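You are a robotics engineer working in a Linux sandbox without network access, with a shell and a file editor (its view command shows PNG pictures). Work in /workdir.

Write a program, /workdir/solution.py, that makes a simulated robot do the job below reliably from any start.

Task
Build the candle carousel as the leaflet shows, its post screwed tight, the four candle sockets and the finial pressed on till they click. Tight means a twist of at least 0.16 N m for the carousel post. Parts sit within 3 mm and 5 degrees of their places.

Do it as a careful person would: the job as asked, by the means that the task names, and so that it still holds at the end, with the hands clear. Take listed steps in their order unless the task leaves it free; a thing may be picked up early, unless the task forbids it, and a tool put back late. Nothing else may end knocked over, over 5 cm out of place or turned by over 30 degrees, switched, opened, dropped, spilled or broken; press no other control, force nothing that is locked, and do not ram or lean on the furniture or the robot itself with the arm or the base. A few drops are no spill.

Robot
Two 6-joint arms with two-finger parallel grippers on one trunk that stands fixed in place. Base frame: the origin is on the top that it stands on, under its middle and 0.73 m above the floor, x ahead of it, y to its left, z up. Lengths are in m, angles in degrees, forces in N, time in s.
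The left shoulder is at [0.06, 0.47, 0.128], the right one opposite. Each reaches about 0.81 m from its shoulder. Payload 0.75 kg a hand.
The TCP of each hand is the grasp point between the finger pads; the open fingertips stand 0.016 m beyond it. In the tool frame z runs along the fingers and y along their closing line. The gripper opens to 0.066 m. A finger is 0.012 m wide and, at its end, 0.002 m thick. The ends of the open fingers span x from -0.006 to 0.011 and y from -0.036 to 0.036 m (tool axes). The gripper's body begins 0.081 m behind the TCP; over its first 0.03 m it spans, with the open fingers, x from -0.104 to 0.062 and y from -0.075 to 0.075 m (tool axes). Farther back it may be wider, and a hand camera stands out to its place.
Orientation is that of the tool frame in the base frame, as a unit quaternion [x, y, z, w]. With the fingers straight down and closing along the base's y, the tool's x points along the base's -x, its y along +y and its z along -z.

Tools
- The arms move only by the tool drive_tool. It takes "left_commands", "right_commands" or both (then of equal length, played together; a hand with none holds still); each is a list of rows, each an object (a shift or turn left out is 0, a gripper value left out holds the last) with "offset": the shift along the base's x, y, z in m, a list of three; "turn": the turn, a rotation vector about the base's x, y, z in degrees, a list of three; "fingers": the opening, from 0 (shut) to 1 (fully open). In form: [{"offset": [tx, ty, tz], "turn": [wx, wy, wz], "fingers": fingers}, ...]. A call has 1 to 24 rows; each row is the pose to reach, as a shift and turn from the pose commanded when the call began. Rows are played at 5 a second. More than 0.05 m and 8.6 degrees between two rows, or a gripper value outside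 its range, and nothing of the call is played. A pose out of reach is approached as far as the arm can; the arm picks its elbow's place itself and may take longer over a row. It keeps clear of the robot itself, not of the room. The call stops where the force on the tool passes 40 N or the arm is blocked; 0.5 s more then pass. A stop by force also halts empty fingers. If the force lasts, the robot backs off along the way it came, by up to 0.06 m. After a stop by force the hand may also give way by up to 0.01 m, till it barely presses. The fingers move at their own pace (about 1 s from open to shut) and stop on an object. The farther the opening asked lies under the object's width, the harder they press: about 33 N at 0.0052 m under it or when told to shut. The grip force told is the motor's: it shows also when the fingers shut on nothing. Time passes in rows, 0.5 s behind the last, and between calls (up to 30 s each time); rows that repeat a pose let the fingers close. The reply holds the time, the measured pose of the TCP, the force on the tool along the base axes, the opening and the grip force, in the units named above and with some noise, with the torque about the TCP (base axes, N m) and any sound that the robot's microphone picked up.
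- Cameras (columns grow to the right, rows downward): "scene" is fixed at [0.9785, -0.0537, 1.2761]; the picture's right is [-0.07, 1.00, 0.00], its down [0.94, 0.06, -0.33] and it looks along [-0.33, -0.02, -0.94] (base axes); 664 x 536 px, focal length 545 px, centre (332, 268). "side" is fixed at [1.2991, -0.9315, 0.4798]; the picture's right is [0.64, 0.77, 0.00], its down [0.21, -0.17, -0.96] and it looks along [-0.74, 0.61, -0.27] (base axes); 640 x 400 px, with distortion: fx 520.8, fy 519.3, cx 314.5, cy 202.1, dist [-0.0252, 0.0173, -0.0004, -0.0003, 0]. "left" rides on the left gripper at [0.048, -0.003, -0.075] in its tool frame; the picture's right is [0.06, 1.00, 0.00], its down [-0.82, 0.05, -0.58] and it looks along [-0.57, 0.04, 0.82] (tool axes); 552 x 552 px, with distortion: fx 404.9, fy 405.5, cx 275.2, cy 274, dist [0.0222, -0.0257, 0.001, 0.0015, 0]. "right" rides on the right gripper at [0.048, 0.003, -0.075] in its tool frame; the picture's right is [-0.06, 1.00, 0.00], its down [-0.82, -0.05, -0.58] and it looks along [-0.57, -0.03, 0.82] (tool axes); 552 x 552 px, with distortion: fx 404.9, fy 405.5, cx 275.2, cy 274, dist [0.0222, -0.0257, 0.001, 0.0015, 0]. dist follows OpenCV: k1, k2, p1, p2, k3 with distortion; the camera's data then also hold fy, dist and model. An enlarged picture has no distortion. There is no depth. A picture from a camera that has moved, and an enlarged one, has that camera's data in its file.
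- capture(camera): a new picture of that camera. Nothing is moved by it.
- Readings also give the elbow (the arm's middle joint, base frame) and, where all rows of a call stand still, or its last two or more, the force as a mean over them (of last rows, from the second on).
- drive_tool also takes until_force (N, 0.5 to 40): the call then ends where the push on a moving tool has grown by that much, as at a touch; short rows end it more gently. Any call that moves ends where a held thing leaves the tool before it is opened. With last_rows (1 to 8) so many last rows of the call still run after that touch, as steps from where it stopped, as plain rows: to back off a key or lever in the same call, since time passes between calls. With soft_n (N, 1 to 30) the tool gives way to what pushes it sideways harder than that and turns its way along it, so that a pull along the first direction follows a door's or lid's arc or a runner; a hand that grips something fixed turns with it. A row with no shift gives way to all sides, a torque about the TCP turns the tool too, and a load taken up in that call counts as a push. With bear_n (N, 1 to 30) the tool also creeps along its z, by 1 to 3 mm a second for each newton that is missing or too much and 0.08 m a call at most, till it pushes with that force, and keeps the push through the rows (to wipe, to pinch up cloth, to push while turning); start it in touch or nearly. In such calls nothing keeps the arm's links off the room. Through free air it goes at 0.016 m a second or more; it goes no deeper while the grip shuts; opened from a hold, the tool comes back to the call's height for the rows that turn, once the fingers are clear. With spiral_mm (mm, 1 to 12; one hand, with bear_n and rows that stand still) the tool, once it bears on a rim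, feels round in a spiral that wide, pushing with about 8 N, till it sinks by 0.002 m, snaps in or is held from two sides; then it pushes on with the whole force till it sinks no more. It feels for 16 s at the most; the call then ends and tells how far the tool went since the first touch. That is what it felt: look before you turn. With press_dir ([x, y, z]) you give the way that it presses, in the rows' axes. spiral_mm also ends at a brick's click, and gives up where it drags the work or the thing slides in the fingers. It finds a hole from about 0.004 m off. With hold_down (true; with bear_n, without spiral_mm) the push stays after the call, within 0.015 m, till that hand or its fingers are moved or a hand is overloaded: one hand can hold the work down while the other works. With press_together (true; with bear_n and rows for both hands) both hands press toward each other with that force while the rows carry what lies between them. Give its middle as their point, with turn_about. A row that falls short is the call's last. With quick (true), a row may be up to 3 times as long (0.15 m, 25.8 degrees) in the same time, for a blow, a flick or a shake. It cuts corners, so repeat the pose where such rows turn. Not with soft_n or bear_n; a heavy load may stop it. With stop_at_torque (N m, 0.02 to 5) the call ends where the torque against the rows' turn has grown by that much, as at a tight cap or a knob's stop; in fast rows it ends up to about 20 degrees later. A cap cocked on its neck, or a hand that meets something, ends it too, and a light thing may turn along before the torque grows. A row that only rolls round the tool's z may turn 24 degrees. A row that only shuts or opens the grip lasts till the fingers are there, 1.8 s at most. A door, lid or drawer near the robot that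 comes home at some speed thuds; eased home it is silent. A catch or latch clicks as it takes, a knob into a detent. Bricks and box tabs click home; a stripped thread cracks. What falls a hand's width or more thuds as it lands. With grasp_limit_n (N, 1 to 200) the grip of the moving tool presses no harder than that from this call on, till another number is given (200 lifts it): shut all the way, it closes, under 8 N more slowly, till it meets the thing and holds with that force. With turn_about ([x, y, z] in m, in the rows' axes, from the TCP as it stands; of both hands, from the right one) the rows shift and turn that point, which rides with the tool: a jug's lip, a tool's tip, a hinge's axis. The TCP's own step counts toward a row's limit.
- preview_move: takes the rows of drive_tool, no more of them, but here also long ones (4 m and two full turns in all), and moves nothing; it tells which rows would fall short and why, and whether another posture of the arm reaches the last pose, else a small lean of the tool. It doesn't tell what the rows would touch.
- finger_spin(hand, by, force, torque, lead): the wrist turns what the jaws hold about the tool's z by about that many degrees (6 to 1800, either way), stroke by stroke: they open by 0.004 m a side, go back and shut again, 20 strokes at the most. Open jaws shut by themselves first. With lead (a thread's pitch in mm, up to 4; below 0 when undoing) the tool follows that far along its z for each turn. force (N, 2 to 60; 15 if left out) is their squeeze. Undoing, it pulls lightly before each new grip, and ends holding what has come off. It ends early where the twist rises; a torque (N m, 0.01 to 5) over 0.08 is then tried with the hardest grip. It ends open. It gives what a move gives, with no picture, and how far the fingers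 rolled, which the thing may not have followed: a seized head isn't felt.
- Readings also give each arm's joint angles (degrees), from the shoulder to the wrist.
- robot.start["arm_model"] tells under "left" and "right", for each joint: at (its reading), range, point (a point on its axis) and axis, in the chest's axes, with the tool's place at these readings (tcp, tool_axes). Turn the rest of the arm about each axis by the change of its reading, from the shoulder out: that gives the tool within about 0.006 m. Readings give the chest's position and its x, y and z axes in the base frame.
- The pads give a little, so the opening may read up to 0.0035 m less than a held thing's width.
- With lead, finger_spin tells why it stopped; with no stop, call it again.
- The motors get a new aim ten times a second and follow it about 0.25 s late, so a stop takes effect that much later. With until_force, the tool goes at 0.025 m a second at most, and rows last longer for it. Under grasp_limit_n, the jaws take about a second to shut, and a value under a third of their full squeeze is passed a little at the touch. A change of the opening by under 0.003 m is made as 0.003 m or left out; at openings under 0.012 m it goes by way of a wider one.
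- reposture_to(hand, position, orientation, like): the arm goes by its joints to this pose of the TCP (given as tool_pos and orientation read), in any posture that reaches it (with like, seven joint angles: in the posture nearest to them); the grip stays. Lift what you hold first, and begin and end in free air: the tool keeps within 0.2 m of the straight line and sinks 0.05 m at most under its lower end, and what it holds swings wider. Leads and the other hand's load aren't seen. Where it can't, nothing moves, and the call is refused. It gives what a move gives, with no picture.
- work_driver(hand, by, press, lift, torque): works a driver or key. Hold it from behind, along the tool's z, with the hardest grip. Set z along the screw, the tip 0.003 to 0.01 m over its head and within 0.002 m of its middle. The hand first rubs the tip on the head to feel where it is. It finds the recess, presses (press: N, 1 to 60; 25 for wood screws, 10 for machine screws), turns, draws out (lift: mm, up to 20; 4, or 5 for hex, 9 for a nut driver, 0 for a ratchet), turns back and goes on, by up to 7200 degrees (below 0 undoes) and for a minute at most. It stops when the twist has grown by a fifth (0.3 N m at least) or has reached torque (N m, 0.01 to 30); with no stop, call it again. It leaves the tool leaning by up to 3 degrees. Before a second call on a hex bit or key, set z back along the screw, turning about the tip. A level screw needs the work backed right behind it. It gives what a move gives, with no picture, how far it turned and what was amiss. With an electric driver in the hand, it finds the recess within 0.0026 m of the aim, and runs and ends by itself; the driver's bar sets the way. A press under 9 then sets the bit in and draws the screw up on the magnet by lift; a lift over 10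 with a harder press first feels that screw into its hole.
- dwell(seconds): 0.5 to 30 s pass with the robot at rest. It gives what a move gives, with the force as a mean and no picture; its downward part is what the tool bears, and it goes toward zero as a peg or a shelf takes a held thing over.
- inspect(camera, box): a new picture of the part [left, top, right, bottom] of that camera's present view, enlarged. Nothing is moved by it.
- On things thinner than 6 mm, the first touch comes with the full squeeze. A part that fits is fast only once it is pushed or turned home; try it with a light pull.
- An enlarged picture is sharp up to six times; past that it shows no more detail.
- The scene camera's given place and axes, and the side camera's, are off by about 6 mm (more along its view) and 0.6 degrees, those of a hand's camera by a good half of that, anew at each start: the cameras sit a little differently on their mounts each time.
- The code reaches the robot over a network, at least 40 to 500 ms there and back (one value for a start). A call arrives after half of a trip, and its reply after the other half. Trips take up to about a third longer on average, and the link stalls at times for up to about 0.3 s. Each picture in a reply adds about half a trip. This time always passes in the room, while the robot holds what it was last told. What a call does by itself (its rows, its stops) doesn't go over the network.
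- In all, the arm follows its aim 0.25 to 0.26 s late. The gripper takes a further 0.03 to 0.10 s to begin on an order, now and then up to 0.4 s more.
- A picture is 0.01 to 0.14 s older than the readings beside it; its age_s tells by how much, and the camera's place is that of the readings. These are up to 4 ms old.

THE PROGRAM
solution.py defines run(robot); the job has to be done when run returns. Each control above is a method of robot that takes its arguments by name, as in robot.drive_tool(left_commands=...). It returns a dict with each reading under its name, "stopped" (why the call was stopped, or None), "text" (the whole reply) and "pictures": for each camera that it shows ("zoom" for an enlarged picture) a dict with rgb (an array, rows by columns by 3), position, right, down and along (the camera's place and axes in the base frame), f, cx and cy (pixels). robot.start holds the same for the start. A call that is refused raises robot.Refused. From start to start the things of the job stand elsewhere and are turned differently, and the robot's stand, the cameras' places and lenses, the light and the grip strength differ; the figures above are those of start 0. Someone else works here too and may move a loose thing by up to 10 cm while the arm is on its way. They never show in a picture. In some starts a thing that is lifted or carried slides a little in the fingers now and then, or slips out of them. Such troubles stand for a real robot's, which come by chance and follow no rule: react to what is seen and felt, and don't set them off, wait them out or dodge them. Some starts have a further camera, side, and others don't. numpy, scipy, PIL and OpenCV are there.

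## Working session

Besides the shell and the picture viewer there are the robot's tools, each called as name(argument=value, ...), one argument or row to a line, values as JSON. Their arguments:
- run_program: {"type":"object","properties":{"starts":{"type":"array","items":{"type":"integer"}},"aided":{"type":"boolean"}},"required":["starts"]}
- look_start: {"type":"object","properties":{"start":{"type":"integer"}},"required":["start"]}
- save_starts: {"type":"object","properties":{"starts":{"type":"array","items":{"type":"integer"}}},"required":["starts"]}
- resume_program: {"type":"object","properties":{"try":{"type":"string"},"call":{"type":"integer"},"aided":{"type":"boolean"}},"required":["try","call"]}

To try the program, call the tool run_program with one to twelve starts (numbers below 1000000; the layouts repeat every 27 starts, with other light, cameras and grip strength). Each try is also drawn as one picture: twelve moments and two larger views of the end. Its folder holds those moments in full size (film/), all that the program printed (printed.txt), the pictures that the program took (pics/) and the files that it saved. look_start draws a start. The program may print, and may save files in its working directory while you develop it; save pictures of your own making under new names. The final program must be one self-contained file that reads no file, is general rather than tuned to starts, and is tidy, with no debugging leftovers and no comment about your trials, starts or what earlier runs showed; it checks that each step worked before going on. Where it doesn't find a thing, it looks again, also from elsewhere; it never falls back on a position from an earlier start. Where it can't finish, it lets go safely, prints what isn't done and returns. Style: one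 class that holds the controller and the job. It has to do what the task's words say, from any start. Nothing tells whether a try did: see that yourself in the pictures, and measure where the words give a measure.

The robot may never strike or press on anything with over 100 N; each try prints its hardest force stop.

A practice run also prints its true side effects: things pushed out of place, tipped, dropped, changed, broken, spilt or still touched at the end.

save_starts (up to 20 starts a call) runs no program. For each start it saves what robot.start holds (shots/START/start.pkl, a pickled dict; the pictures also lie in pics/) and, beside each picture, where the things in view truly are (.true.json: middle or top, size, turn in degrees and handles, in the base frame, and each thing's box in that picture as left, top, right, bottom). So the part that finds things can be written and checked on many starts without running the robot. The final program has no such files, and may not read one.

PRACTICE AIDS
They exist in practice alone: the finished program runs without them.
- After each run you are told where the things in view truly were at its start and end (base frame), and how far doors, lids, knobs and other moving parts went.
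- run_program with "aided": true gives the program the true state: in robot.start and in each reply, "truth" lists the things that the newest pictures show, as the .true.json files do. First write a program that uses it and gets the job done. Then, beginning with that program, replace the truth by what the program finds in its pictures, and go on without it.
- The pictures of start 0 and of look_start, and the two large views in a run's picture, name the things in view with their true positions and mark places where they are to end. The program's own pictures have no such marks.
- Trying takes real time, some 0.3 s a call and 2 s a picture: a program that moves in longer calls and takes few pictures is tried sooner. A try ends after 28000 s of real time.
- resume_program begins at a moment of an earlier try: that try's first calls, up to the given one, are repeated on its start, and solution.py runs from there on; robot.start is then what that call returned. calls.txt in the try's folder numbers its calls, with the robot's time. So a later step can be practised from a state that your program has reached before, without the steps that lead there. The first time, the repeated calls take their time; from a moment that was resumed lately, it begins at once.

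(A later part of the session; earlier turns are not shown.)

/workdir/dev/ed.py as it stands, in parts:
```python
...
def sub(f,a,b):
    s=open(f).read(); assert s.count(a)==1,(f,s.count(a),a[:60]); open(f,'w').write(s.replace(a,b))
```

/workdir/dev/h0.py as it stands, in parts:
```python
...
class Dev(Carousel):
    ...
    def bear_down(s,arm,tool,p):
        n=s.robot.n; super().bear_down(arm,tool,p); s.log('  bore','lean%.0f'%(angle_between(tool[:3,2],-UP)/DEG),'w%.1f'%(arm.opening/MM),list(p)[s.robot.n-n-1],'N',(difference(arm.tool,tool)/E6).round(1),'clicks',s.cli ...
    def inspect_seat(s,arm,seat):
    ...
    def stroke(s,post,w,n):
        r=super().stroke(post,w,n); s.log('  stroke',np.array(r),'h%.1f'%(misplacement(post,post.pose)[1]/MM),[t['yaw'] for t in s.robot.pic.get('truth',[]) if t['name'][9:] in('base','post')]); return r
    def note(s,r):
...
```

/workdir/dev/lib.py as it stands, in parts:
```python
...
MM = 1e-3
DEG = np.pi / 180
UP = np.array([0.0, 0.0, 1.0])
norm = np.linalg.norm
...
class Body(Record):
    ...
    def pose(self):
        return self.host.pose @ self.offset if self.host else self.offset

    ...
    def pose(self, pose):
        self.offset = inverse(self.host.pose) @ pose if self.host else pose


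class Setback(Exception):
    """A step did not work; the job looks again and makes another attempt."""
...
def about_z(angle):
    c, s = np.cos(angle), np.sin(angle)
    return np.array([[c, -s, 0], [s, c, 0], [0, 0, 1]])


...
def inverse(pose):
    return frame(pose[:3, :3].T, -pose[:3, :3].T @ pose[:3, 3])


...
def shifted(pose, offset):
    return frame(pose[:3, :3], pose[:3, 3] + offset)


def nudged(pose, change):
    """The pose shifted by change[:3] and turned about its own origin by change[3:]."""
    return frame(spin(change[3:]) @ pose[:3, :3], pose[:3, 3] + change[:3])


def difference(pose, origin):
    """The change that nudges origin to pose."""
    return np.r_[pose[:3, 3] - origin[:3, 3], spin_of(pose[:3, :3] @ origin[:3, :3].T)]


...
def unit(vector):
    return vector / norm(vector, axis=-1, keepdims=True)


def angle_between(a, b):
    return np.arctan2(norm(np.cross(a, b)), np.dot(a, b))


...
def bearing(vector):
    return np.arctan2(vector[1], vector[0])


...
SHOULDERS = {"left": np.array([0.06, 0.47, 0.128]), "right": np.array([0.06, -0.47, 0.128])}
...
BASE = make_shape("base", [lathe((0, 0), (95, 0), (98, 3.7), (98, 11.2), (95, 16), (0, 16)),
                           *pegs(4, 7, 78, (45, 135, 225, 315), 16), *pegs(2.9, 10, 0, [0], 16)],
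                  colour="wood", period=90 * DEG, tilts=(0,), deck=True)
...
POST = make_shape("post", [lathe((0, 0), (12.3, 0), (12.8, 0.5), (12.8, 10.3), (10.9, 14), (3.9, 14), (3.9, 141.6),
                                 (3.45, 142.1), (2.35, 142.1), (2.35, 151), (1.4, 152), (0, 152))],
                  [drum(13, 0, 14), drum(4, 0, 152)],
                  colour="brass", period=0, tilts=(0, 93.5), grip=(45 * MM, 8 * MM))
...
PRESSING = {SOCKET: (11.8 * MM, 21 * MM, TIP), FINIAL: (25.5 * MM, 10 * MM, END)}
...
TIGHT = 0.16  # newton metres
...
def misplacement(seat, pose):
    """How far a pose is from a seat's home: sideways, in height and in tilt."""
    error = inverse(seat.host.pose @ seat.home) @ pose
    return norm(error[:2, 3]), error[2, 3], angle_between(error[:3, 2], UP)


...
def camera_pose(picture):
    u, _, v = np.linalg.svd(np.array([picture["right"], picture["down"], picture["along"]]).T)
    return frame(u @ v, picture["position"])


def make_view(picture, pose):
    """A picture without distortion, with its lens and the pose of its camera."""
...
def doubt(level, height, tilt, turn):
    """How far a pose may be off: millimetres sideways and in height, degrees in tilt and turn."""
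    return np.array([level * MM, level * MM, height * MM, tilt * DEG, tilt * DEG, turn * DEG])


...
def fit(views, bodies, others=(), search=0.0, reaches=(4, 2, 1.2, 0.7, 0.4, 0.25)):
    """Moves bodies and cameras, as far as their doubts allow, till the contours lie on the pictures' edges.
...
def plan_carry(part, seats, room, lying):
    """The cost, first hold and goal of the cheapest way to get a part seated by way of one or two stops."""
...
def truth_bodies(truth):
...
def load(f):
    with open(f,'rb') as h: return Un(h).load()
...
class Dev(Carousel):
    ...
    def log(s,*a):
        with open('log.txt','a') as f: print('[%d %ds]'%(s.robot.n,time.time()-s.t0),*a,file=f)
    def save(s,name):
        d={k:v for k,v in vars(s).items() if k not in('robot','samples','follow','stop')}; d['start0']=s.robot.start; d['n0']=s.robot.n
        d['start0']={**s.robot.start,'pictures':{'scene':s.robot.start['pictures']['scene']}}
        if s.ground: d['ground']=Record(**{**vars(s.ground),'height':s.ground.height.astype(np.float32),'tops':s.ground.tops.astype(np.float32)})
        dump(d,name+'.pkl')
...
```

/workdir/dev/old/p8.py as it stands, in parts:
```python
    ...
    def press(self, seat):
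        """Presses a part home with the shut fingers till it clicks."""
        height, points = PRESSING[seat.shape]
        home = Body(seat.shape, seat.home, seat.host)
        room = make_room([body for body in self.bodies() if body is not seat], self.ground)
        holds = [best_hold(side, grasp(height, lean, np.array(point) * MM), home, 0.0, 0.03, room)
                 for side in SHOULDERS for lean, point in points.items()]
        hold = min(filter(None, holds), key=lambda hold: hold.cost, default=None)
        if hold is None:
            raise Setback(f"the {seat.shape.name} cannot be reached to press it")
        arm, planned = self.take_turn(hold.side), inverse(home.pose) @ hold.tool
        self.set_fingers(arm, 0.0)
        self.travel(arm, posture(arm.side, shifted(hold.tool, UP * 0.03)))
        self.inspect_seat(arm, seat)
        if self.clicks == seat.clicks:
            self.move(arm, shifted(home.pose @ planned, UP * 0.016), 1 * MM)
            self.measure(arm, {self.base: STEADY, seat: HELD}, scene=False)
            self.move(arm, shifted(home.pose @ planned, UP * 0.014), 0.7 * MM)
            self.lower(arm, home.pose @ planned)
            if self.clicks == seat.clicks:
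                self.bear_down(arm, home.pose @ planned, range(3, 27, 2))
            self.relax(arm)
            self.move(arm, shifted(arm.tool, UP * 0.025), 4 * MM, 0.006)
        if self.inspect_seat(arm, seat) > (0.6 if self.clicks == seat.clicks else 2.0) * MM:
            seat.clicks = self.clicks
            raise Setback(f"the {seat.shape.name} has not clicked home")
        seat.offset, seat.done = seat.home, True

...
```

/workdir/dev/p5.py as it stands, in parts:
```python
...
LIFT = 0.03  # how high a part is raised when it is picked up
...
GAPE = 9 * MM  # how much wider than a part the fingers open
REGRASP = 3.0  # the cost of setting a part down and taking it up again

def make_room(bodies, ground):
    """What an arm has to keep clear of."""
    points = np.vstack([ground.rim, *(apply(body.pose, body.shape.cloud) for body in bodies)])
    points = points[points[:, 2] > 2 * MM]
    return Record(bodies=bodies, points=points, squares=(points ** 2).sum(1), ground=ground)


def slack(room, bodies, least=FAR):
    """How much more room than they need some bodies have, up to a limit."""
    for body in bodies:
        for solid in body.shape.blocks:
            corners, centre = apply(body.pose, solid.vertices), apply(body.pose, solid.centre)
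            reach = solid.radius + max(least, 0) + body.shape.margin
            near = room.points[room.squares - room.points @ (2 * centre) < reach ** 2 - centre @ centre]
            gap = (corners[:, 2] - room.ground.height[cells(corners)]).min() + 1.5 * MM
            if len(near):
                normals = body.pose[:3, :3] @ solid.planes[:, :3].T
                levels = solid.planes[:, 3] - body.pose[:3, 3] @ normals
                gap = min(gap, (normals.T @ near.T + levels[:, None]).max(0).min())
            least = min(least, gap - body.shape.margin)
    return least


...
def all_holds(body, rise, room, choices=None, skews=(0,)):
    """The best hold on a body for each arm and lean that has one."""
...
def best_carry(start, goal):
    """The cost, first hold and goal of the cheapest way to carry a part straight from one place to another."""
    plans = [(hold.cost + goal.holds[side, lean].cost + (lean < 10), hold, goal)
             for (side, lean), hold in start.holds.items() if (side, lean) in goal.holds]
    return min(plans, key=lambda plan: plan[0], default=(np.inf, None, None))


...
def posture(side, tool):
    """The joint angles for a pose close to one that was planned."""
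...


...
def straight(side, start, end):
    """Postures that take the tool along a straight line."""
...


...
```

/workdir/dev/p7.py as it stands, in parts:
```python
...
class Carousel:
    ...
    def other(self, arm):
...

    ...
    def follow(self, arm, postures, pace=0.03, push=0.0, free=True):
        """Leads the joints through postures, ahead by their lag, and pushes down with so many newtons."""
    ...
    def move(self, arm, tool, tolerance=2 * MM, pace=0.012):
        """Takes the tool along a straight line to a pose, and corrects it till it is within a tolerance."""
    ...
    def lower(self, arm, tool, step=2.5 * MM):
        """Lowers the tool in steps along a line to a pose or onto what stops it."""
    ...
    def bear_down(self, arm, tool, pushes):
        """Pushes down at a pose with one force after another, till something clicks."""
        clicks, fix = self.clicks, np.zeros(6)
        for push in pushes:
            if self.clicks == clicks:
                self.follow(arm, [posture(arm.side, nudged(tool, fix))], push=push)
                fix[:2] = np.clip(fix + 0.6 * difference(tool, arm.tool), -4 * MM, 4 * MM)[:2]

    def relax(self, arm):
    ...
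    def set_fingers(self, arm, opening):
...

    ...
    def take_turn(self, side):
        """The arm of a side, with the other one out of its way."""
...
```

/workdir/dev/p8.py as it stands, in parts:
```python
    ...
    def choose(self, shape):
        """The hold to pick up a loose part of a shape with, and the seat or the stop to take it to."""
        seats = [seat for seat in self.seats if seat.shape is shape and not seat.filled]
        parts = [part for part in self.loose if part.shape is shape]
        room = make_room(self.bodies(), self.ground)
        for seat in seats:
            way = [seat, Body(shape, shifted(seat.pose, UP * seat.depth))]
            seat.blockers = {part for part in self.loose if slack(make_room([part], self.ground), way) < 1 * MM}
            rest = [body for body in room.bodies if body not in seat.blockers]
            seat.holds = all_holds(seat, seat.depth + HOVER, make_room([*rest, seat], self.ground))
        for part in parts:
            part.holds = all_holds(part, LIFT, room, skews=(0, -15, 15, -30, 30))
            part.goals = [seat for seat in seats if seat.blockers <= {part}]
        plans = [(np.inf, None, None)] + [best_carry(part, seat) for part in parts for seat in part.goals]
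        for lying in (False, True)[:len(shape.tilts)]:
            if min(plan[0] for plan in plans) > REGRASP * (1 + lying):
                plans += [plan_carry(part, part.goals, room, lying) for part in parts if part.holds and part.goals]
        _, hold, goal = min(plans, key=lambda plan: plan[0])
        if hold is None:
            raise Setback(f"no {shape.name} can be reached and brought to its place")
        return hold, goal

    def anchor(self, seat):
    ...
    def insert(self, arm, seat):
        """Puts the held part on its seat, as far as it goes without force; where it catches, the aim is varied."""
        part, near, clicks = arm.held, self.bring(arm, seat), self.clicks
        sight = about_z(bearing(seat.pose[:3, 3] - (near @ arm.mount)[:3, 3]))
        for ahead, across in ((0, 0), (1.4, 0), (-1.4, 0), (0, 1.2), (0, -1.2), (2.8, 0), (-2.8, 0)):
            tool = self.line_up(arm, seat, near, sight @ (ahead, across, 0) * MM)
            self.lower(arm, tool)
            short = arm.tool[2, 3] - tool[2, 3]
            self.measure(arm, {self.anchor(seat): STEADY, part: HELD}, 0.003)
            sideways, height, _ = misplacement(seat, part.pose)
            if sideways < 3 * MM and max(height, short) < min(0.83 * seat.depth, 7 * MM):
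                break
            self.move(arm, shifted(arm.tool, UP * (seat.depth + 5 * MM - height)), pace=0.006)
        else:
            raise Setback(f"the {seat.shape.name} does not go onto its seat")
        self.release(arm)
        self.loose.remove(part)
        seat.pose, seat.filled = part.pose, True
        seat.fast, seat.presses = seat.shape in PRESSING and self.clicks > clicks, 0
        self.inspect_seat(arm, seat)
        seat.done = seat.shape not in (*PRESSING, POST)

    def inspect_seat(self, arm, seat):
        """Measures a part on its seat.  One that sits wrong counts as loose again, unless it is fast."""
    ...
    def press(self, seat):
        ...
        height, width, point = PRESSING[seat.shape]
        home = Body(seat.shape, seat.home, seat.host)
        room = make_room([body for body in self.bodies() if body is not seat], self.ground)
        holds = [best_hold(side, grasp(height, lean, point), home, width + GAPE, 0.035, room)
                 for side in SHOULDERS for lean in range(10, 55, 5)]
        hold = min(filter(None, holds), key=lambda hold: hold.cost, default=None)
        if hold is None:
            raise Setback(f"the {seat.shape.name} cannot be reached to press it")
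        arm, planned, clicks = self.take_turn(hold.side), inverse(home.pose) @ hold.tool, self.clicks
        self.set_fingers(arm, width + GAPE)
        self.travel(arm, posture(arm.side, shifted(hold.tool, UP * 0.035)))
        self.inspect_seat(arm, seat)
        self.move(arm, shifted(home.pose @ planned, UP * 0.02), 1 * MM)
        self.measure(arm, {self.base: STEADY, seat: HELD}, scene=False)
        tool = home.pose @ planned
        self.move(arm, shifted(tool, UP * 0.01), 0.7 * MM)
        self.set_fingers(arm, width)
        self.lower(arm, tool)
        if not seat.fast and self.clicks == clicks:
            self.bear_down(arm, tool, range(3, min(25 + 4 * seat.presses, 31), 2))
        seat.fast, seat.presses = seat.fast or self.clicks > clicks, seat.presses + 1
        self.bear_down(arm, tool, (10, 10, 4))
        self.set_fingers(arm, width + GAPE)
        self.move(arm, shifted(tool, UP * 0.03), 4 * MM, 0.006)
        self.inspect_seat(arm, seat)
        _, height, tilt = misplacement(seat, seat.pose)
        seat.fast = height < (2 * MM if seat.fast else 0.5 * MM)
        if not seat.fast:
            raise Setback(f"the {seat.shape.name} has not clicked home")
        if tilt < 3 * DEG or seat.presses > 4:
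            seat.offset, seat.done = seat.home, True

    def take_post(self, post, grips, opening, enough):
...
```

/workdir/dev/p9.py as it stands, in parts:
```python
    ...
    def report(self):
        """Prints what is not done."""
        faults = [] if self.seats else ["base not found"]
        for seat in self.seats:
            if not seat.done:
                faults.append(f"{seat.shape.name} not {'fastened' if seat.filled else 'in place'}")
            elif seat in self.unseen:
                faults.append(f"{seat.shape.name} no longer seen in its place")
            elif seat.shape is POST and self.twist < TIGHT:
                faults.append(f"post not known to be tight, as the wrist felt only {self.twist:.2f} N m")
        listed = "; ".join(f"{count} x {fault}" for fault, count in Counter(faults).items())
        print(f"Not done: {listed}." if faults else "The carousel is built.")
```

```bash
cd /workdir/dev; cat > t_pr2.py <<'E'
from lib import *
import sys,glob,re
rows=[]
for run in sys.argv[1:]:
  for d in sorted(glob.glob(f'runs/{run}_start*')):
    L=open(d+'/log.txt').read().splitlines(); last=-9
    for i,l in enumerate(L):
        m=re.search(r'bore lean(\d+) w([\d.]+) (\d+) N \[(.*?)\] clicks (\d+)',l)
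        if m and float(m[2])>15 and m[3]!='4' and i>last+1:
            last=i
            k=next((re.search(r'\] +m(\d+) ',x) for x in L[i:i+5] if re.search(r'\] +m(\d+) ',x)),None)
            if not k: continue
            try: M=load(f'{d}/m{int(k[1]):03d}.pkl')
            except Exception as e: continue
            b=M['bodies'][-1]; t=M['t0']; R=about_z(bearing(t[:3,1])-np.pi/2)
            if R[:,0]@t[:3,2]<0: R=R@about_z(np.pi)
            ax=R.T@b.pose[:3,2]/DEG; o=R.T@np.array([float(x) for x in m[4].split()][:3])
            rows.append((int(m[1]),int(m[3]),ax[0],ax[1],o[0],o[1],o[2],norm(t[:2,3]-min(SHOULDERS.values(),key=lambda s:norm(s-t[:3,3]))[:2])*100))
rows=np.array(sorted(rows))
for l in np.unique(rows[:,0]):
    r=rows[rows[:,0]==l]; print('lean',l,len(r),'N,tiltfwd,tiltleft,ofwd,oleft,oz,reach mean',r.mean(0)[1:].round(1),'sd',r.std(0)[1:].round(1))
    print('    ',' '.join('%d:%.0f/%.1f'%(x[1],x[2],x[4]) for x in r))
E
python t_pr2.py 031 033 034
```

```text
lean 10.0 43 N,tiltfwd,tiltleft,ofwd,oleft,oz,reach mean [14.2 -1.9  0.  -1.3  0.   1.1 53.5] sd [5.4 2.1 1.1 0.6 0.3 0.7 2.6]
     5:-1/-1.8 5:-1/-2.0 5:-0/-1.9 7:-4/-0.8 7:-4/0.6 7:-1/0.5 7:-0/-1.3 7:1/-0.6 9:-3/-0.9 9:-1/-2.3 10:-6/-0.7 10:-4/-1.2 11:-3/-1.9 11:-0/-1.2 11:-0/-1.3 11:0/-1.1 13:-2/-1.8 13:-1/-0.6 13:-1/-0.8 13:-1/-0.6 13:-0/-1.8 13:-0/-1.5 15:-1/-1.9 15:-0/-2.4 17:-1/-0.8 17:-1/-2.1 17:-1/-1.9 17:-0/-1.3 17:-0/-1.5 19:-6/-1.4 19:-5/-1.1 19:-5/-2.0 19:-3/-1.4 19:-3/-1.8 19:-3/-1.4 19:-1/-0.6 19:-1/-1.5 19:2/-1.4 21:-1/-1.2 23:-7/-0.8 23:-6/-1.1 23:-4/-1.5 23:-3/-1.4
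lean 15.0 25 N,tiltfwd,tiltleft,ofwd,oleft,oz,reach mean [12.2 -1.  -0.2 -1.3 -0.1  0.6 58.8] sd [4.3 2.3 0.8 0.7 0.4 0.7 1. ]
     5:0/-1.9 7:-1/-1.8 7:1/-1.1 7:6/-2.1 9:-7/-1.3 9:-2/-1.3 9:-1/-0.5 9:-0/0.3 9:0/-0.7 10:-1/-0.3 11:-3/-1.3 11:-2/-1.3 11:-0/-2.2 13:-3/-1.2 13:-1/-1.8 13:2/-2.9 15:-6/-1.0 15:-3/-1.6 15:-1/-1.8 15:-0/0.3 15:-0/-1.3 17:-0/-0.7 19:-1/-1.3 19:-1/-1.4 23:-0/-1.8
lean 20.0 7 N,tiltfwd,tiltleft,ofwd,oleft,oz,reach mean [13.7 -1.4  0.1 -1.  -0.2  0.9 60.7] sd [4.2 1.2 0.2 0.5 0.5 0.5 0.6]
     10:-3/0.1 11:-1/-1.6 11:-0/-0.7 11:-0/-1.2 15:-2/-1.3 15:-0/-1.1 23:-3/-1.1
lean 25.0 5 N,tiltfwd,tiltleft,ofwd,oleft,oz,reach mean [13.8 -0.1  0.  -1.4  0.2  0.9 62.8] sd [4.7 0.2 0.1 0.5 0.4 0.7 0.4]
     5:0/-0.9 13:-0/-2.1 17:-0/-1.4 17:-0/-0.7 17:0/-1.7
lean 30.0 12 N,tiltfwd,tiltleft,ofwd,oleft,oz,reach mean [14.7 -0.7 -0.1 -1.8 -0.1  0.3 64.6] sd [2.6 1.6 0.2 0.4 0.2 0.6 1.2]
     11:-0/-2.1 11:0/-2.0 13:-0/-1.5 13:-0/-1.6 13:-0/-1.2 13:0/-1.6 15:-0/-1.6 17:-5/-2.4 17:-3/-2.4 17:-0/-1.8 17:1/-1.9 19:-1/-1.8
lean 35.0 8 N,tiltfwd,tiltleft,ofwd,oleft,oz,reach mean [15.2 -0.3 -0.2 -1.7 -0.1  1.2 66.4] sd [3.5 1.2 0.8 0.8 0.5 0.5 0.3]
     11:0/-1.2 13:-0/-1.1 13:-0/-0.9 13:0/-1.4 15:1/-3.2 17:-0/-2.5 17:1/-2.1 23:-3/-1.2
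```

```bash
cd /workdir/dev; cat runs/035_start25/printed.txt | sort | uniq -c; cat runs/035_start26/printed.txt; cat runs/035_start25/pics/004_scene.json | head -c 600; cat > t_bm.py <<'E'
from lib import *
import sys,glob,json,pickle
from PIL import Image
d=sys.argv[1]; s=d.split('start')[1]
p0=pickle.load(open(f'shots/{s}/start.pkl','rb'))['pictures']['scene']
T=json.load(open(f'shots/{s}/pics/000_scene.true.json'))['things']; b=[b for b in truth_bodies(T) if b.shape is BASE][0]
calls=[l.split() for l in open(f'runs/{d}/calls.txt')]; pc=[int(c[0]) for c in calls if c[-1] in('capture','inspect')]
fs=sorted(f for f in glob.glob(f'runs/{d}/pics/*.png') if not '/000_' in f); fs.sort(key=lambda f:int(f.split('/')[-1].split('_')[0]))
print(len(fs),len(pc)); last=None
for f,c in zip(fs,pc):
    if 'scene' not in f: continue
    v=make_view({**p0,'rgb':np.array(Image.open(f).convert('RGB'))},camera_pose(p0)); v.hands=[]
    b.doubt=doubt(50,.01,.01,.5); fit([v],[b],[],.04,reaches=(4,3,2,1.5))
    if last is None or norm(b.pose[:2,3]-last)>1.5*MM: print(f.split('/')[-1],'call',c,(b.pose[:2,3]/MM).round(1),'m%.2f'%b.match); last=b.pose[:2,3]
    else: print(c,end=' ')
E
python t_bm.py 035_start25; python t_bm.py 035_start26
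```

```text
      1 Not done: 1 x finial not in place.
     10 Setback: no finial can be reached and brought to its place
Setback: the right arm does not get to its aim
The carousel is built.
371 371
006_scene.png call 4 [486.6 -10.2] m0.81
72 151 230 318 345 377 460 794_scene.png call 740 [470.5 -25.5] m0.63
865_scene.png call 810 [468.8 -26.2] m0.63
984 1023 1066 1106 1149 1192 1232 1263 1312 1372 1374 1376 1378 1380 1382 1384 1386 1388 1390 361 361
005_scene.png call 4 [490.4 -33.9] m0.84
68 136 241_scene.png call 208 [489.2 -35.2] m0.78
290 368 689_scene.png call 636 [471.2 -30.3] m0.61
771_scene.png call 716 [470.1 -27.7] m0.61
871_scene.png call 814 [470.4 -26.1] m0.60
974_scene.png call 916 [469.1 -22.9] m0.60
967 1014 1044 1089 1135 1172 1212 1239 1285 1338 1416 cat: runs/035_start25/pics/004_scene.json: No such file or directory
```

```bash
cd /workdir/dev; for d in runs/033_start* runs/034_start*; do echo -n "$(basename $d): "; grep -E "\]   base " $d/log.txt | awk '{v=$4+0; if (v>2.5) printf "%s %s %s; ", $1,$4,$5}'; echo; done; ls runs/035_start25/pics | awk -F_ '$1>=560 && $1<=794' | grep png | tr '\n' ' '
```

```text
033_start13: 
033_start31: 
033_start32: 
033_start33: 
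033_start34: 
033_start36: 
033_start37: 
033_start38: 
033_start39: 
033_start41: 
033_start42: 
033_start43: 
034_start28: 
034_start29: 
034_start30: 
034_start33: 
034_start34: 
034_start35: 
034_start36: 
034_start41: 
034_start42: [935 2.6mm 0.3d; 
034_start43: 
560_zoom.png 576_left.png 592_left.png 607_left.png 620_left.png 629_left.png 640_left.png 649_left.png 665_left.png 680_left.png 694_left.png 705_left.png 720_left.png 732_left.png 747_left.png 763_left.png 772_left.png 794_scene.png 
```

```bash
cd /workdir/dev; cat > t_bm2.py <<'E'
from lib import *
import sys,glob
for run in sys.argv[1:]:
  for d in sorted(glob.glob(f'runs/{run}_start*')):
    fs=sorted(glob.glob(d+'/c*.pkl'),key=lambda f:int(f.split('/c')[-1][:-4])); out=[]; last=None
    for f in fs[2:]:
        s=load(f); p=s['base'].pose
        if last is not None:
            e=difference(p,last)
            if norm(e[:2])>2*MM or abs(e[5])>2*DEG: out.append('%s done%d (%.0f %.0f) %.0fd'%(f.split('/')[-1][:-4],sum(q.done for q in s['seats']),e[0]/MM,e[1]/MM,e[5]/DEG))
        last=p
    print(d[5:],*out,sep=' | ')
E
python t_bm2.py 034; python - <<'E'
from PIL import Image
import glob
fs=['runs/035_start25/pics/%d_left.png'%k for k in (576,592,607,620,629,640,649,665,680,694,705,720,732,747,763,772)]
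m=Image.new('RGB',(4*276,4*276)); [m.paste(Image.open(f).convert('RGB').resize((276,276)),(276*(k%4),276*(k//4))) for k,f in enumerate(fs)]; m.save('/tmp/m.png')
E
```

```text
034_start28
034_start29
034_start30
034_start33
034_start34 | c789 done6 (-3 4) 1d
034_start35
034_start36
034_start41 | c345 done3 (-3 -2) 2d | c1271 done15 (1 2) -0d
034_start42 | c1010 done5 (-1 2) 0d
034_start43 | c646 done4 (-1 -2) -0d
```

View /tmp/m.png

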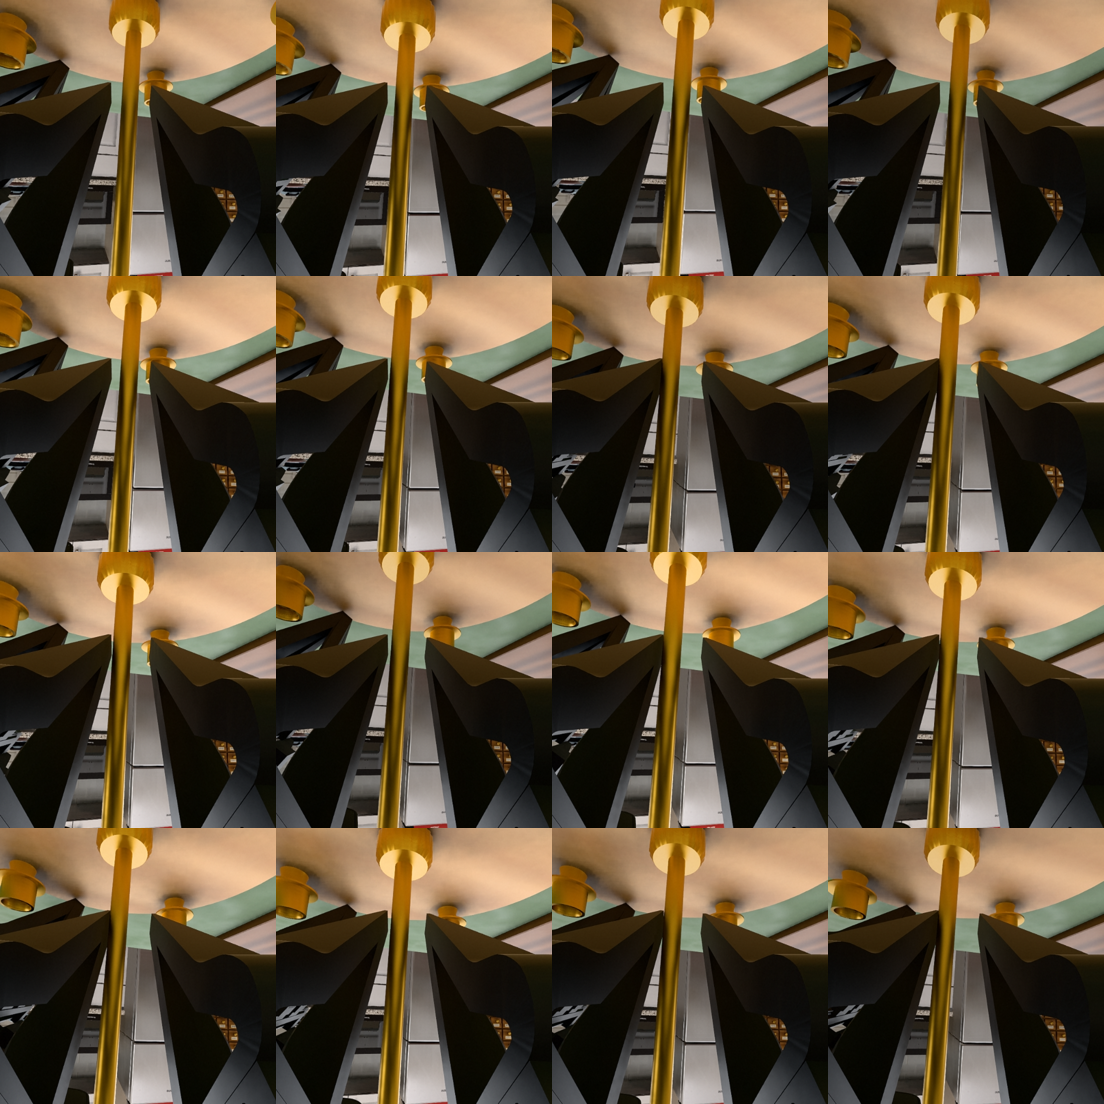

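```bash
cd /workdir/dev; mkdir -p bak8; cp p?.py h0.py bak8/
PYTHONPATH=. python - <<'E'
from ed import sub
sub('p5.py','''def make_room(bodies, ground):
    """What an arm has to keep clear of."""''','''def make_room(bodies, ground, leeway=0.0):
    """What an arm has to keep clear of; with some leeway it may brush against it."""''')
sub('p5.py','squares=(points ** 2).sum(1), ground=ground)','squares=(points ** 2).sum(1), ground=ground, leeway=leeway)')
sub('p5.py','least = min(least, gap - body.shape.margin)','least = min(least, gap - body.shape.margin + room.leeway)')
sub('p8.py','''        for part in parts:
            part.holds = all_holds(part, LIFT, room, skews=(0, -15, 15, -30, 30))
            part.goals = [seat for seat in seats if seat.blockers <= {part}]
        plans = [(np.inf, None, None)] + [best_carry(part, seat) for part in parts for seat in part.goals]
        for lying in (False, True)[:len(shape.tilts)]:
            if min(plan[0] for plan in plans) > REGRASP * (1 + lying):
                plans += [plan_carry(part, part.goals, room, lying) for part in parts if part.holds and part.goals]
        _, hold, goal = min(plans, key=lambda plan: plan[0])
        if hold is None:
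            raise Setback(f"no {shape.name} can be reached and brought to its place")
        return hold, goal
''','''        for leeway in (0.0, 2 * MM, 4 * MM):
            tight = make_room(room.bodies, self.ground, leeway)
            for part in parts:
                part.holds = all_holds(part, LIFT, tight, skews=(0, -15, 15, -30, 30))
                part.goals = [seat for seat in seats if seat.blockers <= {part}]
            plans = [(np.inf, None, None)] + [best_carry(part, seat) for part in parts for seat in part.goals]
            for lying in (False, True)[:len(shape.tilts)]:
                if min(plan[0] for plan in plans) > REGRASP * (1 + lying):
                    plans += [plan_carry(part, part.goals, room, lying) for part in parts if part.holds and part.goals]
            _, hold, goal = min(plans, key=lambda plan: plan[0])
            if hold:
                return hold, goal
        raise Setback(f"no {shape.name} can be reached and brought to its place")
''')
sub('p7.py','''        """Pushes down at a pose with one force after another, till something clicks."""
        clicks, fix = self.clicks, np.zeros(6)
        for push in pushes:
            if self.clicks == clicks:
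                self.follow(arm, [posture(arm.side, nudged(tool, fix))], push=push)
                fix[:2] = np.clip(fix + 0.6 * difference(tool, arm.tool), -4 * MM, 4 * MM)[:2]
''','''        """Pushes down at a pose with one force after another."""
        fix = np.zeros(6)
        for push in pushes:
            self.follow(arm, [posture(arm.side, nudged(tool, fix))], push=push)
            fix[:2] = np.clip(fix + 0.6 * difference(tool, arm.tool), -4 * MM, 4 * MM)[:2]
''')
sub('p8.py','''        seat.pose, seat.filled = part.pose, True
        seat.fast, seat.presses = seat.shape in PRESSING and self.clicks > clicks, 0
''','''        seat.pose, seat.filled, seat.clicks, seat.presses = part.pose, True, clicks, 0
''')
sub('p8.py','''        arm, planned, clicks = self.take_turn(hold.side), inverse(home.pose) @ hold.tool, self.clicks
''','''        arm, planned = self.take_turn(hold.side), inverse(home.pose) @ hold.tool
''')
sub('p8.py','''        tool = home.pose @ planned
        self.move(arm, shifted(tool, UP * 0.01), 0.7 * MM)
        self.set_fingers(arm, width)
        self.lower(arm, tool)
        if not seat.fast and self.clicks == clicks:
            self.bear_down(arm, tool, range(3, min(25 + 4 * seat.presses, 31), 2))
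        seat.fast, seat.presses = seat.fast or self.clicks > clicks, seat.presses + 1
        self.bear_down(arm, tool, (10, 10, 4))
        self.set_fingers(arm, width + GAPE)
        self.move(arm, shifted(tool, UP * 0.03), 4 * MM, 0.006)
        self.inspect_seat(arm, seat)
        _, height, tilt = misplacement(seat, seat.pose)
        seat.fast = height < (2 * MM if seat.fast else 0.5 * MM)
        if not seat.fast:
            raise Setback(f"the {seat.shape.name} has not clicked home")
        if tilt < 3 * DEG or seat.presses > 4:
            seat.offset, seat.done = seat.home, True
''','''        # The fingertips draw back a little as they bear down, and a part that leans is pressed on its high side.
        ahead = unit(hold.tool[:3, 2] * [1, 1, 0])
        tool = shifted(home.pose @ planned, ahead * np.clip(1 - 15 * ahead @ seat.pose[:3, 2], -0.5, 2.5) * MM)
        self.move(arm, shifted(tool, UP * 0.01), 0.7 * MM)
        self.set_fingers(arm, width)
        self.lower(arm, tool)
        seat.presses += 1
        rising = range(3, 28 if seat.presses > 1 else 24, 2)
        self.bear_down(arm, tool, itertools.takewhile(lambda _: self.clicks == seat.clicks, rising))
        self.bear_down(arm, tool, (10, 10, 4))
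        self.set_fingers(arm, width + GAPE)
        self.move(arm, shifted(tool, UP * 0.03), 4 * MM, 0.006)
        self.check_pressed(arm, seat)

    def check_pressed(self, arm, seat):
        """Settles whether a part is home: it has clicked or sinks no farther, and it stands straight."""
        seat.fast = self.clicks > seat.clicks
        self.inspect_seat(arm, seat)
        _, height, tilt = misplacement(seat, seat.pose)
        if height > 3 * MM:
            seat.fast, seat.clicks = False, self.clicks
        if (seat.fast and height < 2 * MM and tilt < 3 * DEG) or (seat.presses > 4 and height < 3 * MM):
            seat.offset, seat.done = seat.home, True
        elif not seat.fast:
            raise Setback(f"the {seat.shape.name} has not clicked home")
''')
sub('p9.py','''            elif seat.shape is POST and self.twist < TIGHT:''','''            elif seat.shape in PRESSING and not seat.fast:
                faults.append(f"{seat.shape.name} pressed down but not heard to click")
            elif seat.shape is POST and self.twist < TIGHT:''')
sub('h0.py','''n=s.robot.n; super().bear_down(arm,tool,p); s.log('  bore','lean%.0f'%(angle_between(tool[:3,2],-UP)/DEG),'w%.1f'%(arm.opening/MM),list(p)[s.robot.n-n-1],''','''q=[0]; super().bear_down(arm,tool,(q.append(x) or x for x in p)); s.log('  bore','lean%.0f'%(angle_between(tool[:3,2],-UP)/DEG),'w%.1f'%(arm.opening/MM),q[-1],''')
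sub('h0.py','''[t['yaw'] for t in s.robot.pic.get('truth',[]) if t['name'][9:] in('base','post')]); return r''','''[t['yaw'] for t in s.robot.pic.get('truth',[]) if t['name'][9:] in('base','post')],[t['centre'][:2] for t in s.robot.pic.get('truth',[]) if t['name'][9:]=='base'],(s.other(s.arms[w.side]).tool[:3,3]/MM).round(1),s.robot.last[s.other(s.arms[w.side]).side+'_wrist_force']); return r''')
E
grep -n "slack(\|Record(bodies" p*.py | cut -c1-140; grep -h "bore lean.* w\(9\|10\|11\|12\)\.. [0-9]* N" runs/034_start*/log.txt | grep -v " 4 N" | cut -c1-110 | head -5; ./mk e22.py; python t_job.py 25 | tail -c 200
```

```text
p5.py:17:    return Record(bodies=bodies, points=points, squares=(points ** 2).sum(1), ground=ground, leeway=leeway)
p5.py:20:def slack(room, bodies, least=FAR):
p5.py:79:                least = slack(room, limbs(side, angles, opening), least)
p5.py:113:                    and slack(room, limbs(side, joints, opening), 2 * MM) > 0):
p6.py:25:            if slack(room, [Body(shape, shifted(pose, UP * 0.01))]) > 4 * MM]
p7.py:173:            return slack(room, limbs(arm.side, joints, arm.opening) + load, least)
p8.py:77:                     if slack(room, [Body(part.shape, shifted(part.pose, UP * rise))]) > 5 * MM), 0.0)
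p8.py:128:            seat.blockers = {part for part in self.loose if slack(make_room([part], self.ground), way) < 1 * MM}
[1431 4083s]   bore lean35 w10.2 5 N [-1.6  1.5  3.   0.2  0.  -0. ] clicks 5 [-2.4, 2.8, 2.7]
[1231 3609s]   bore lean30 w12.5 17 N [-2.3 -2.7 -3.2 -1.6  1.6 -0.2] clicks 5 [-12.8, -13.1, 18.4]
[1320 3933s]   bore lean30 w11.6 13 N [-2.6  4.1 -2.1  1.5  1.1 -0. ] clicks 5 [-6.1, 7.2, 15.6]
[1240 3291s]   bore lean30 w11.6 13 N [-1.6 -2.4  0.  -1.2  0.8  0.3] clicks 5 [-10.4, -11.4, 11.3]
[1199 3550s]   bore lean30 w11.6 11 N [-1.6 -1.5  0.  -1.2  0.9 -0.1] clicks 5 [-7.8, -9.0, 12.6]
| [r 222..198 brace 0.1 2s] | tur l40 1s | fig r20 4s | fig r35 3s | fig r55L 5s | can r10 5s | can r20 4s | can r45 2s | can r10>stop 5s | can l30 1s | whe l30 1s | fin l125L>stopL 14s | fin l45L 1s
```

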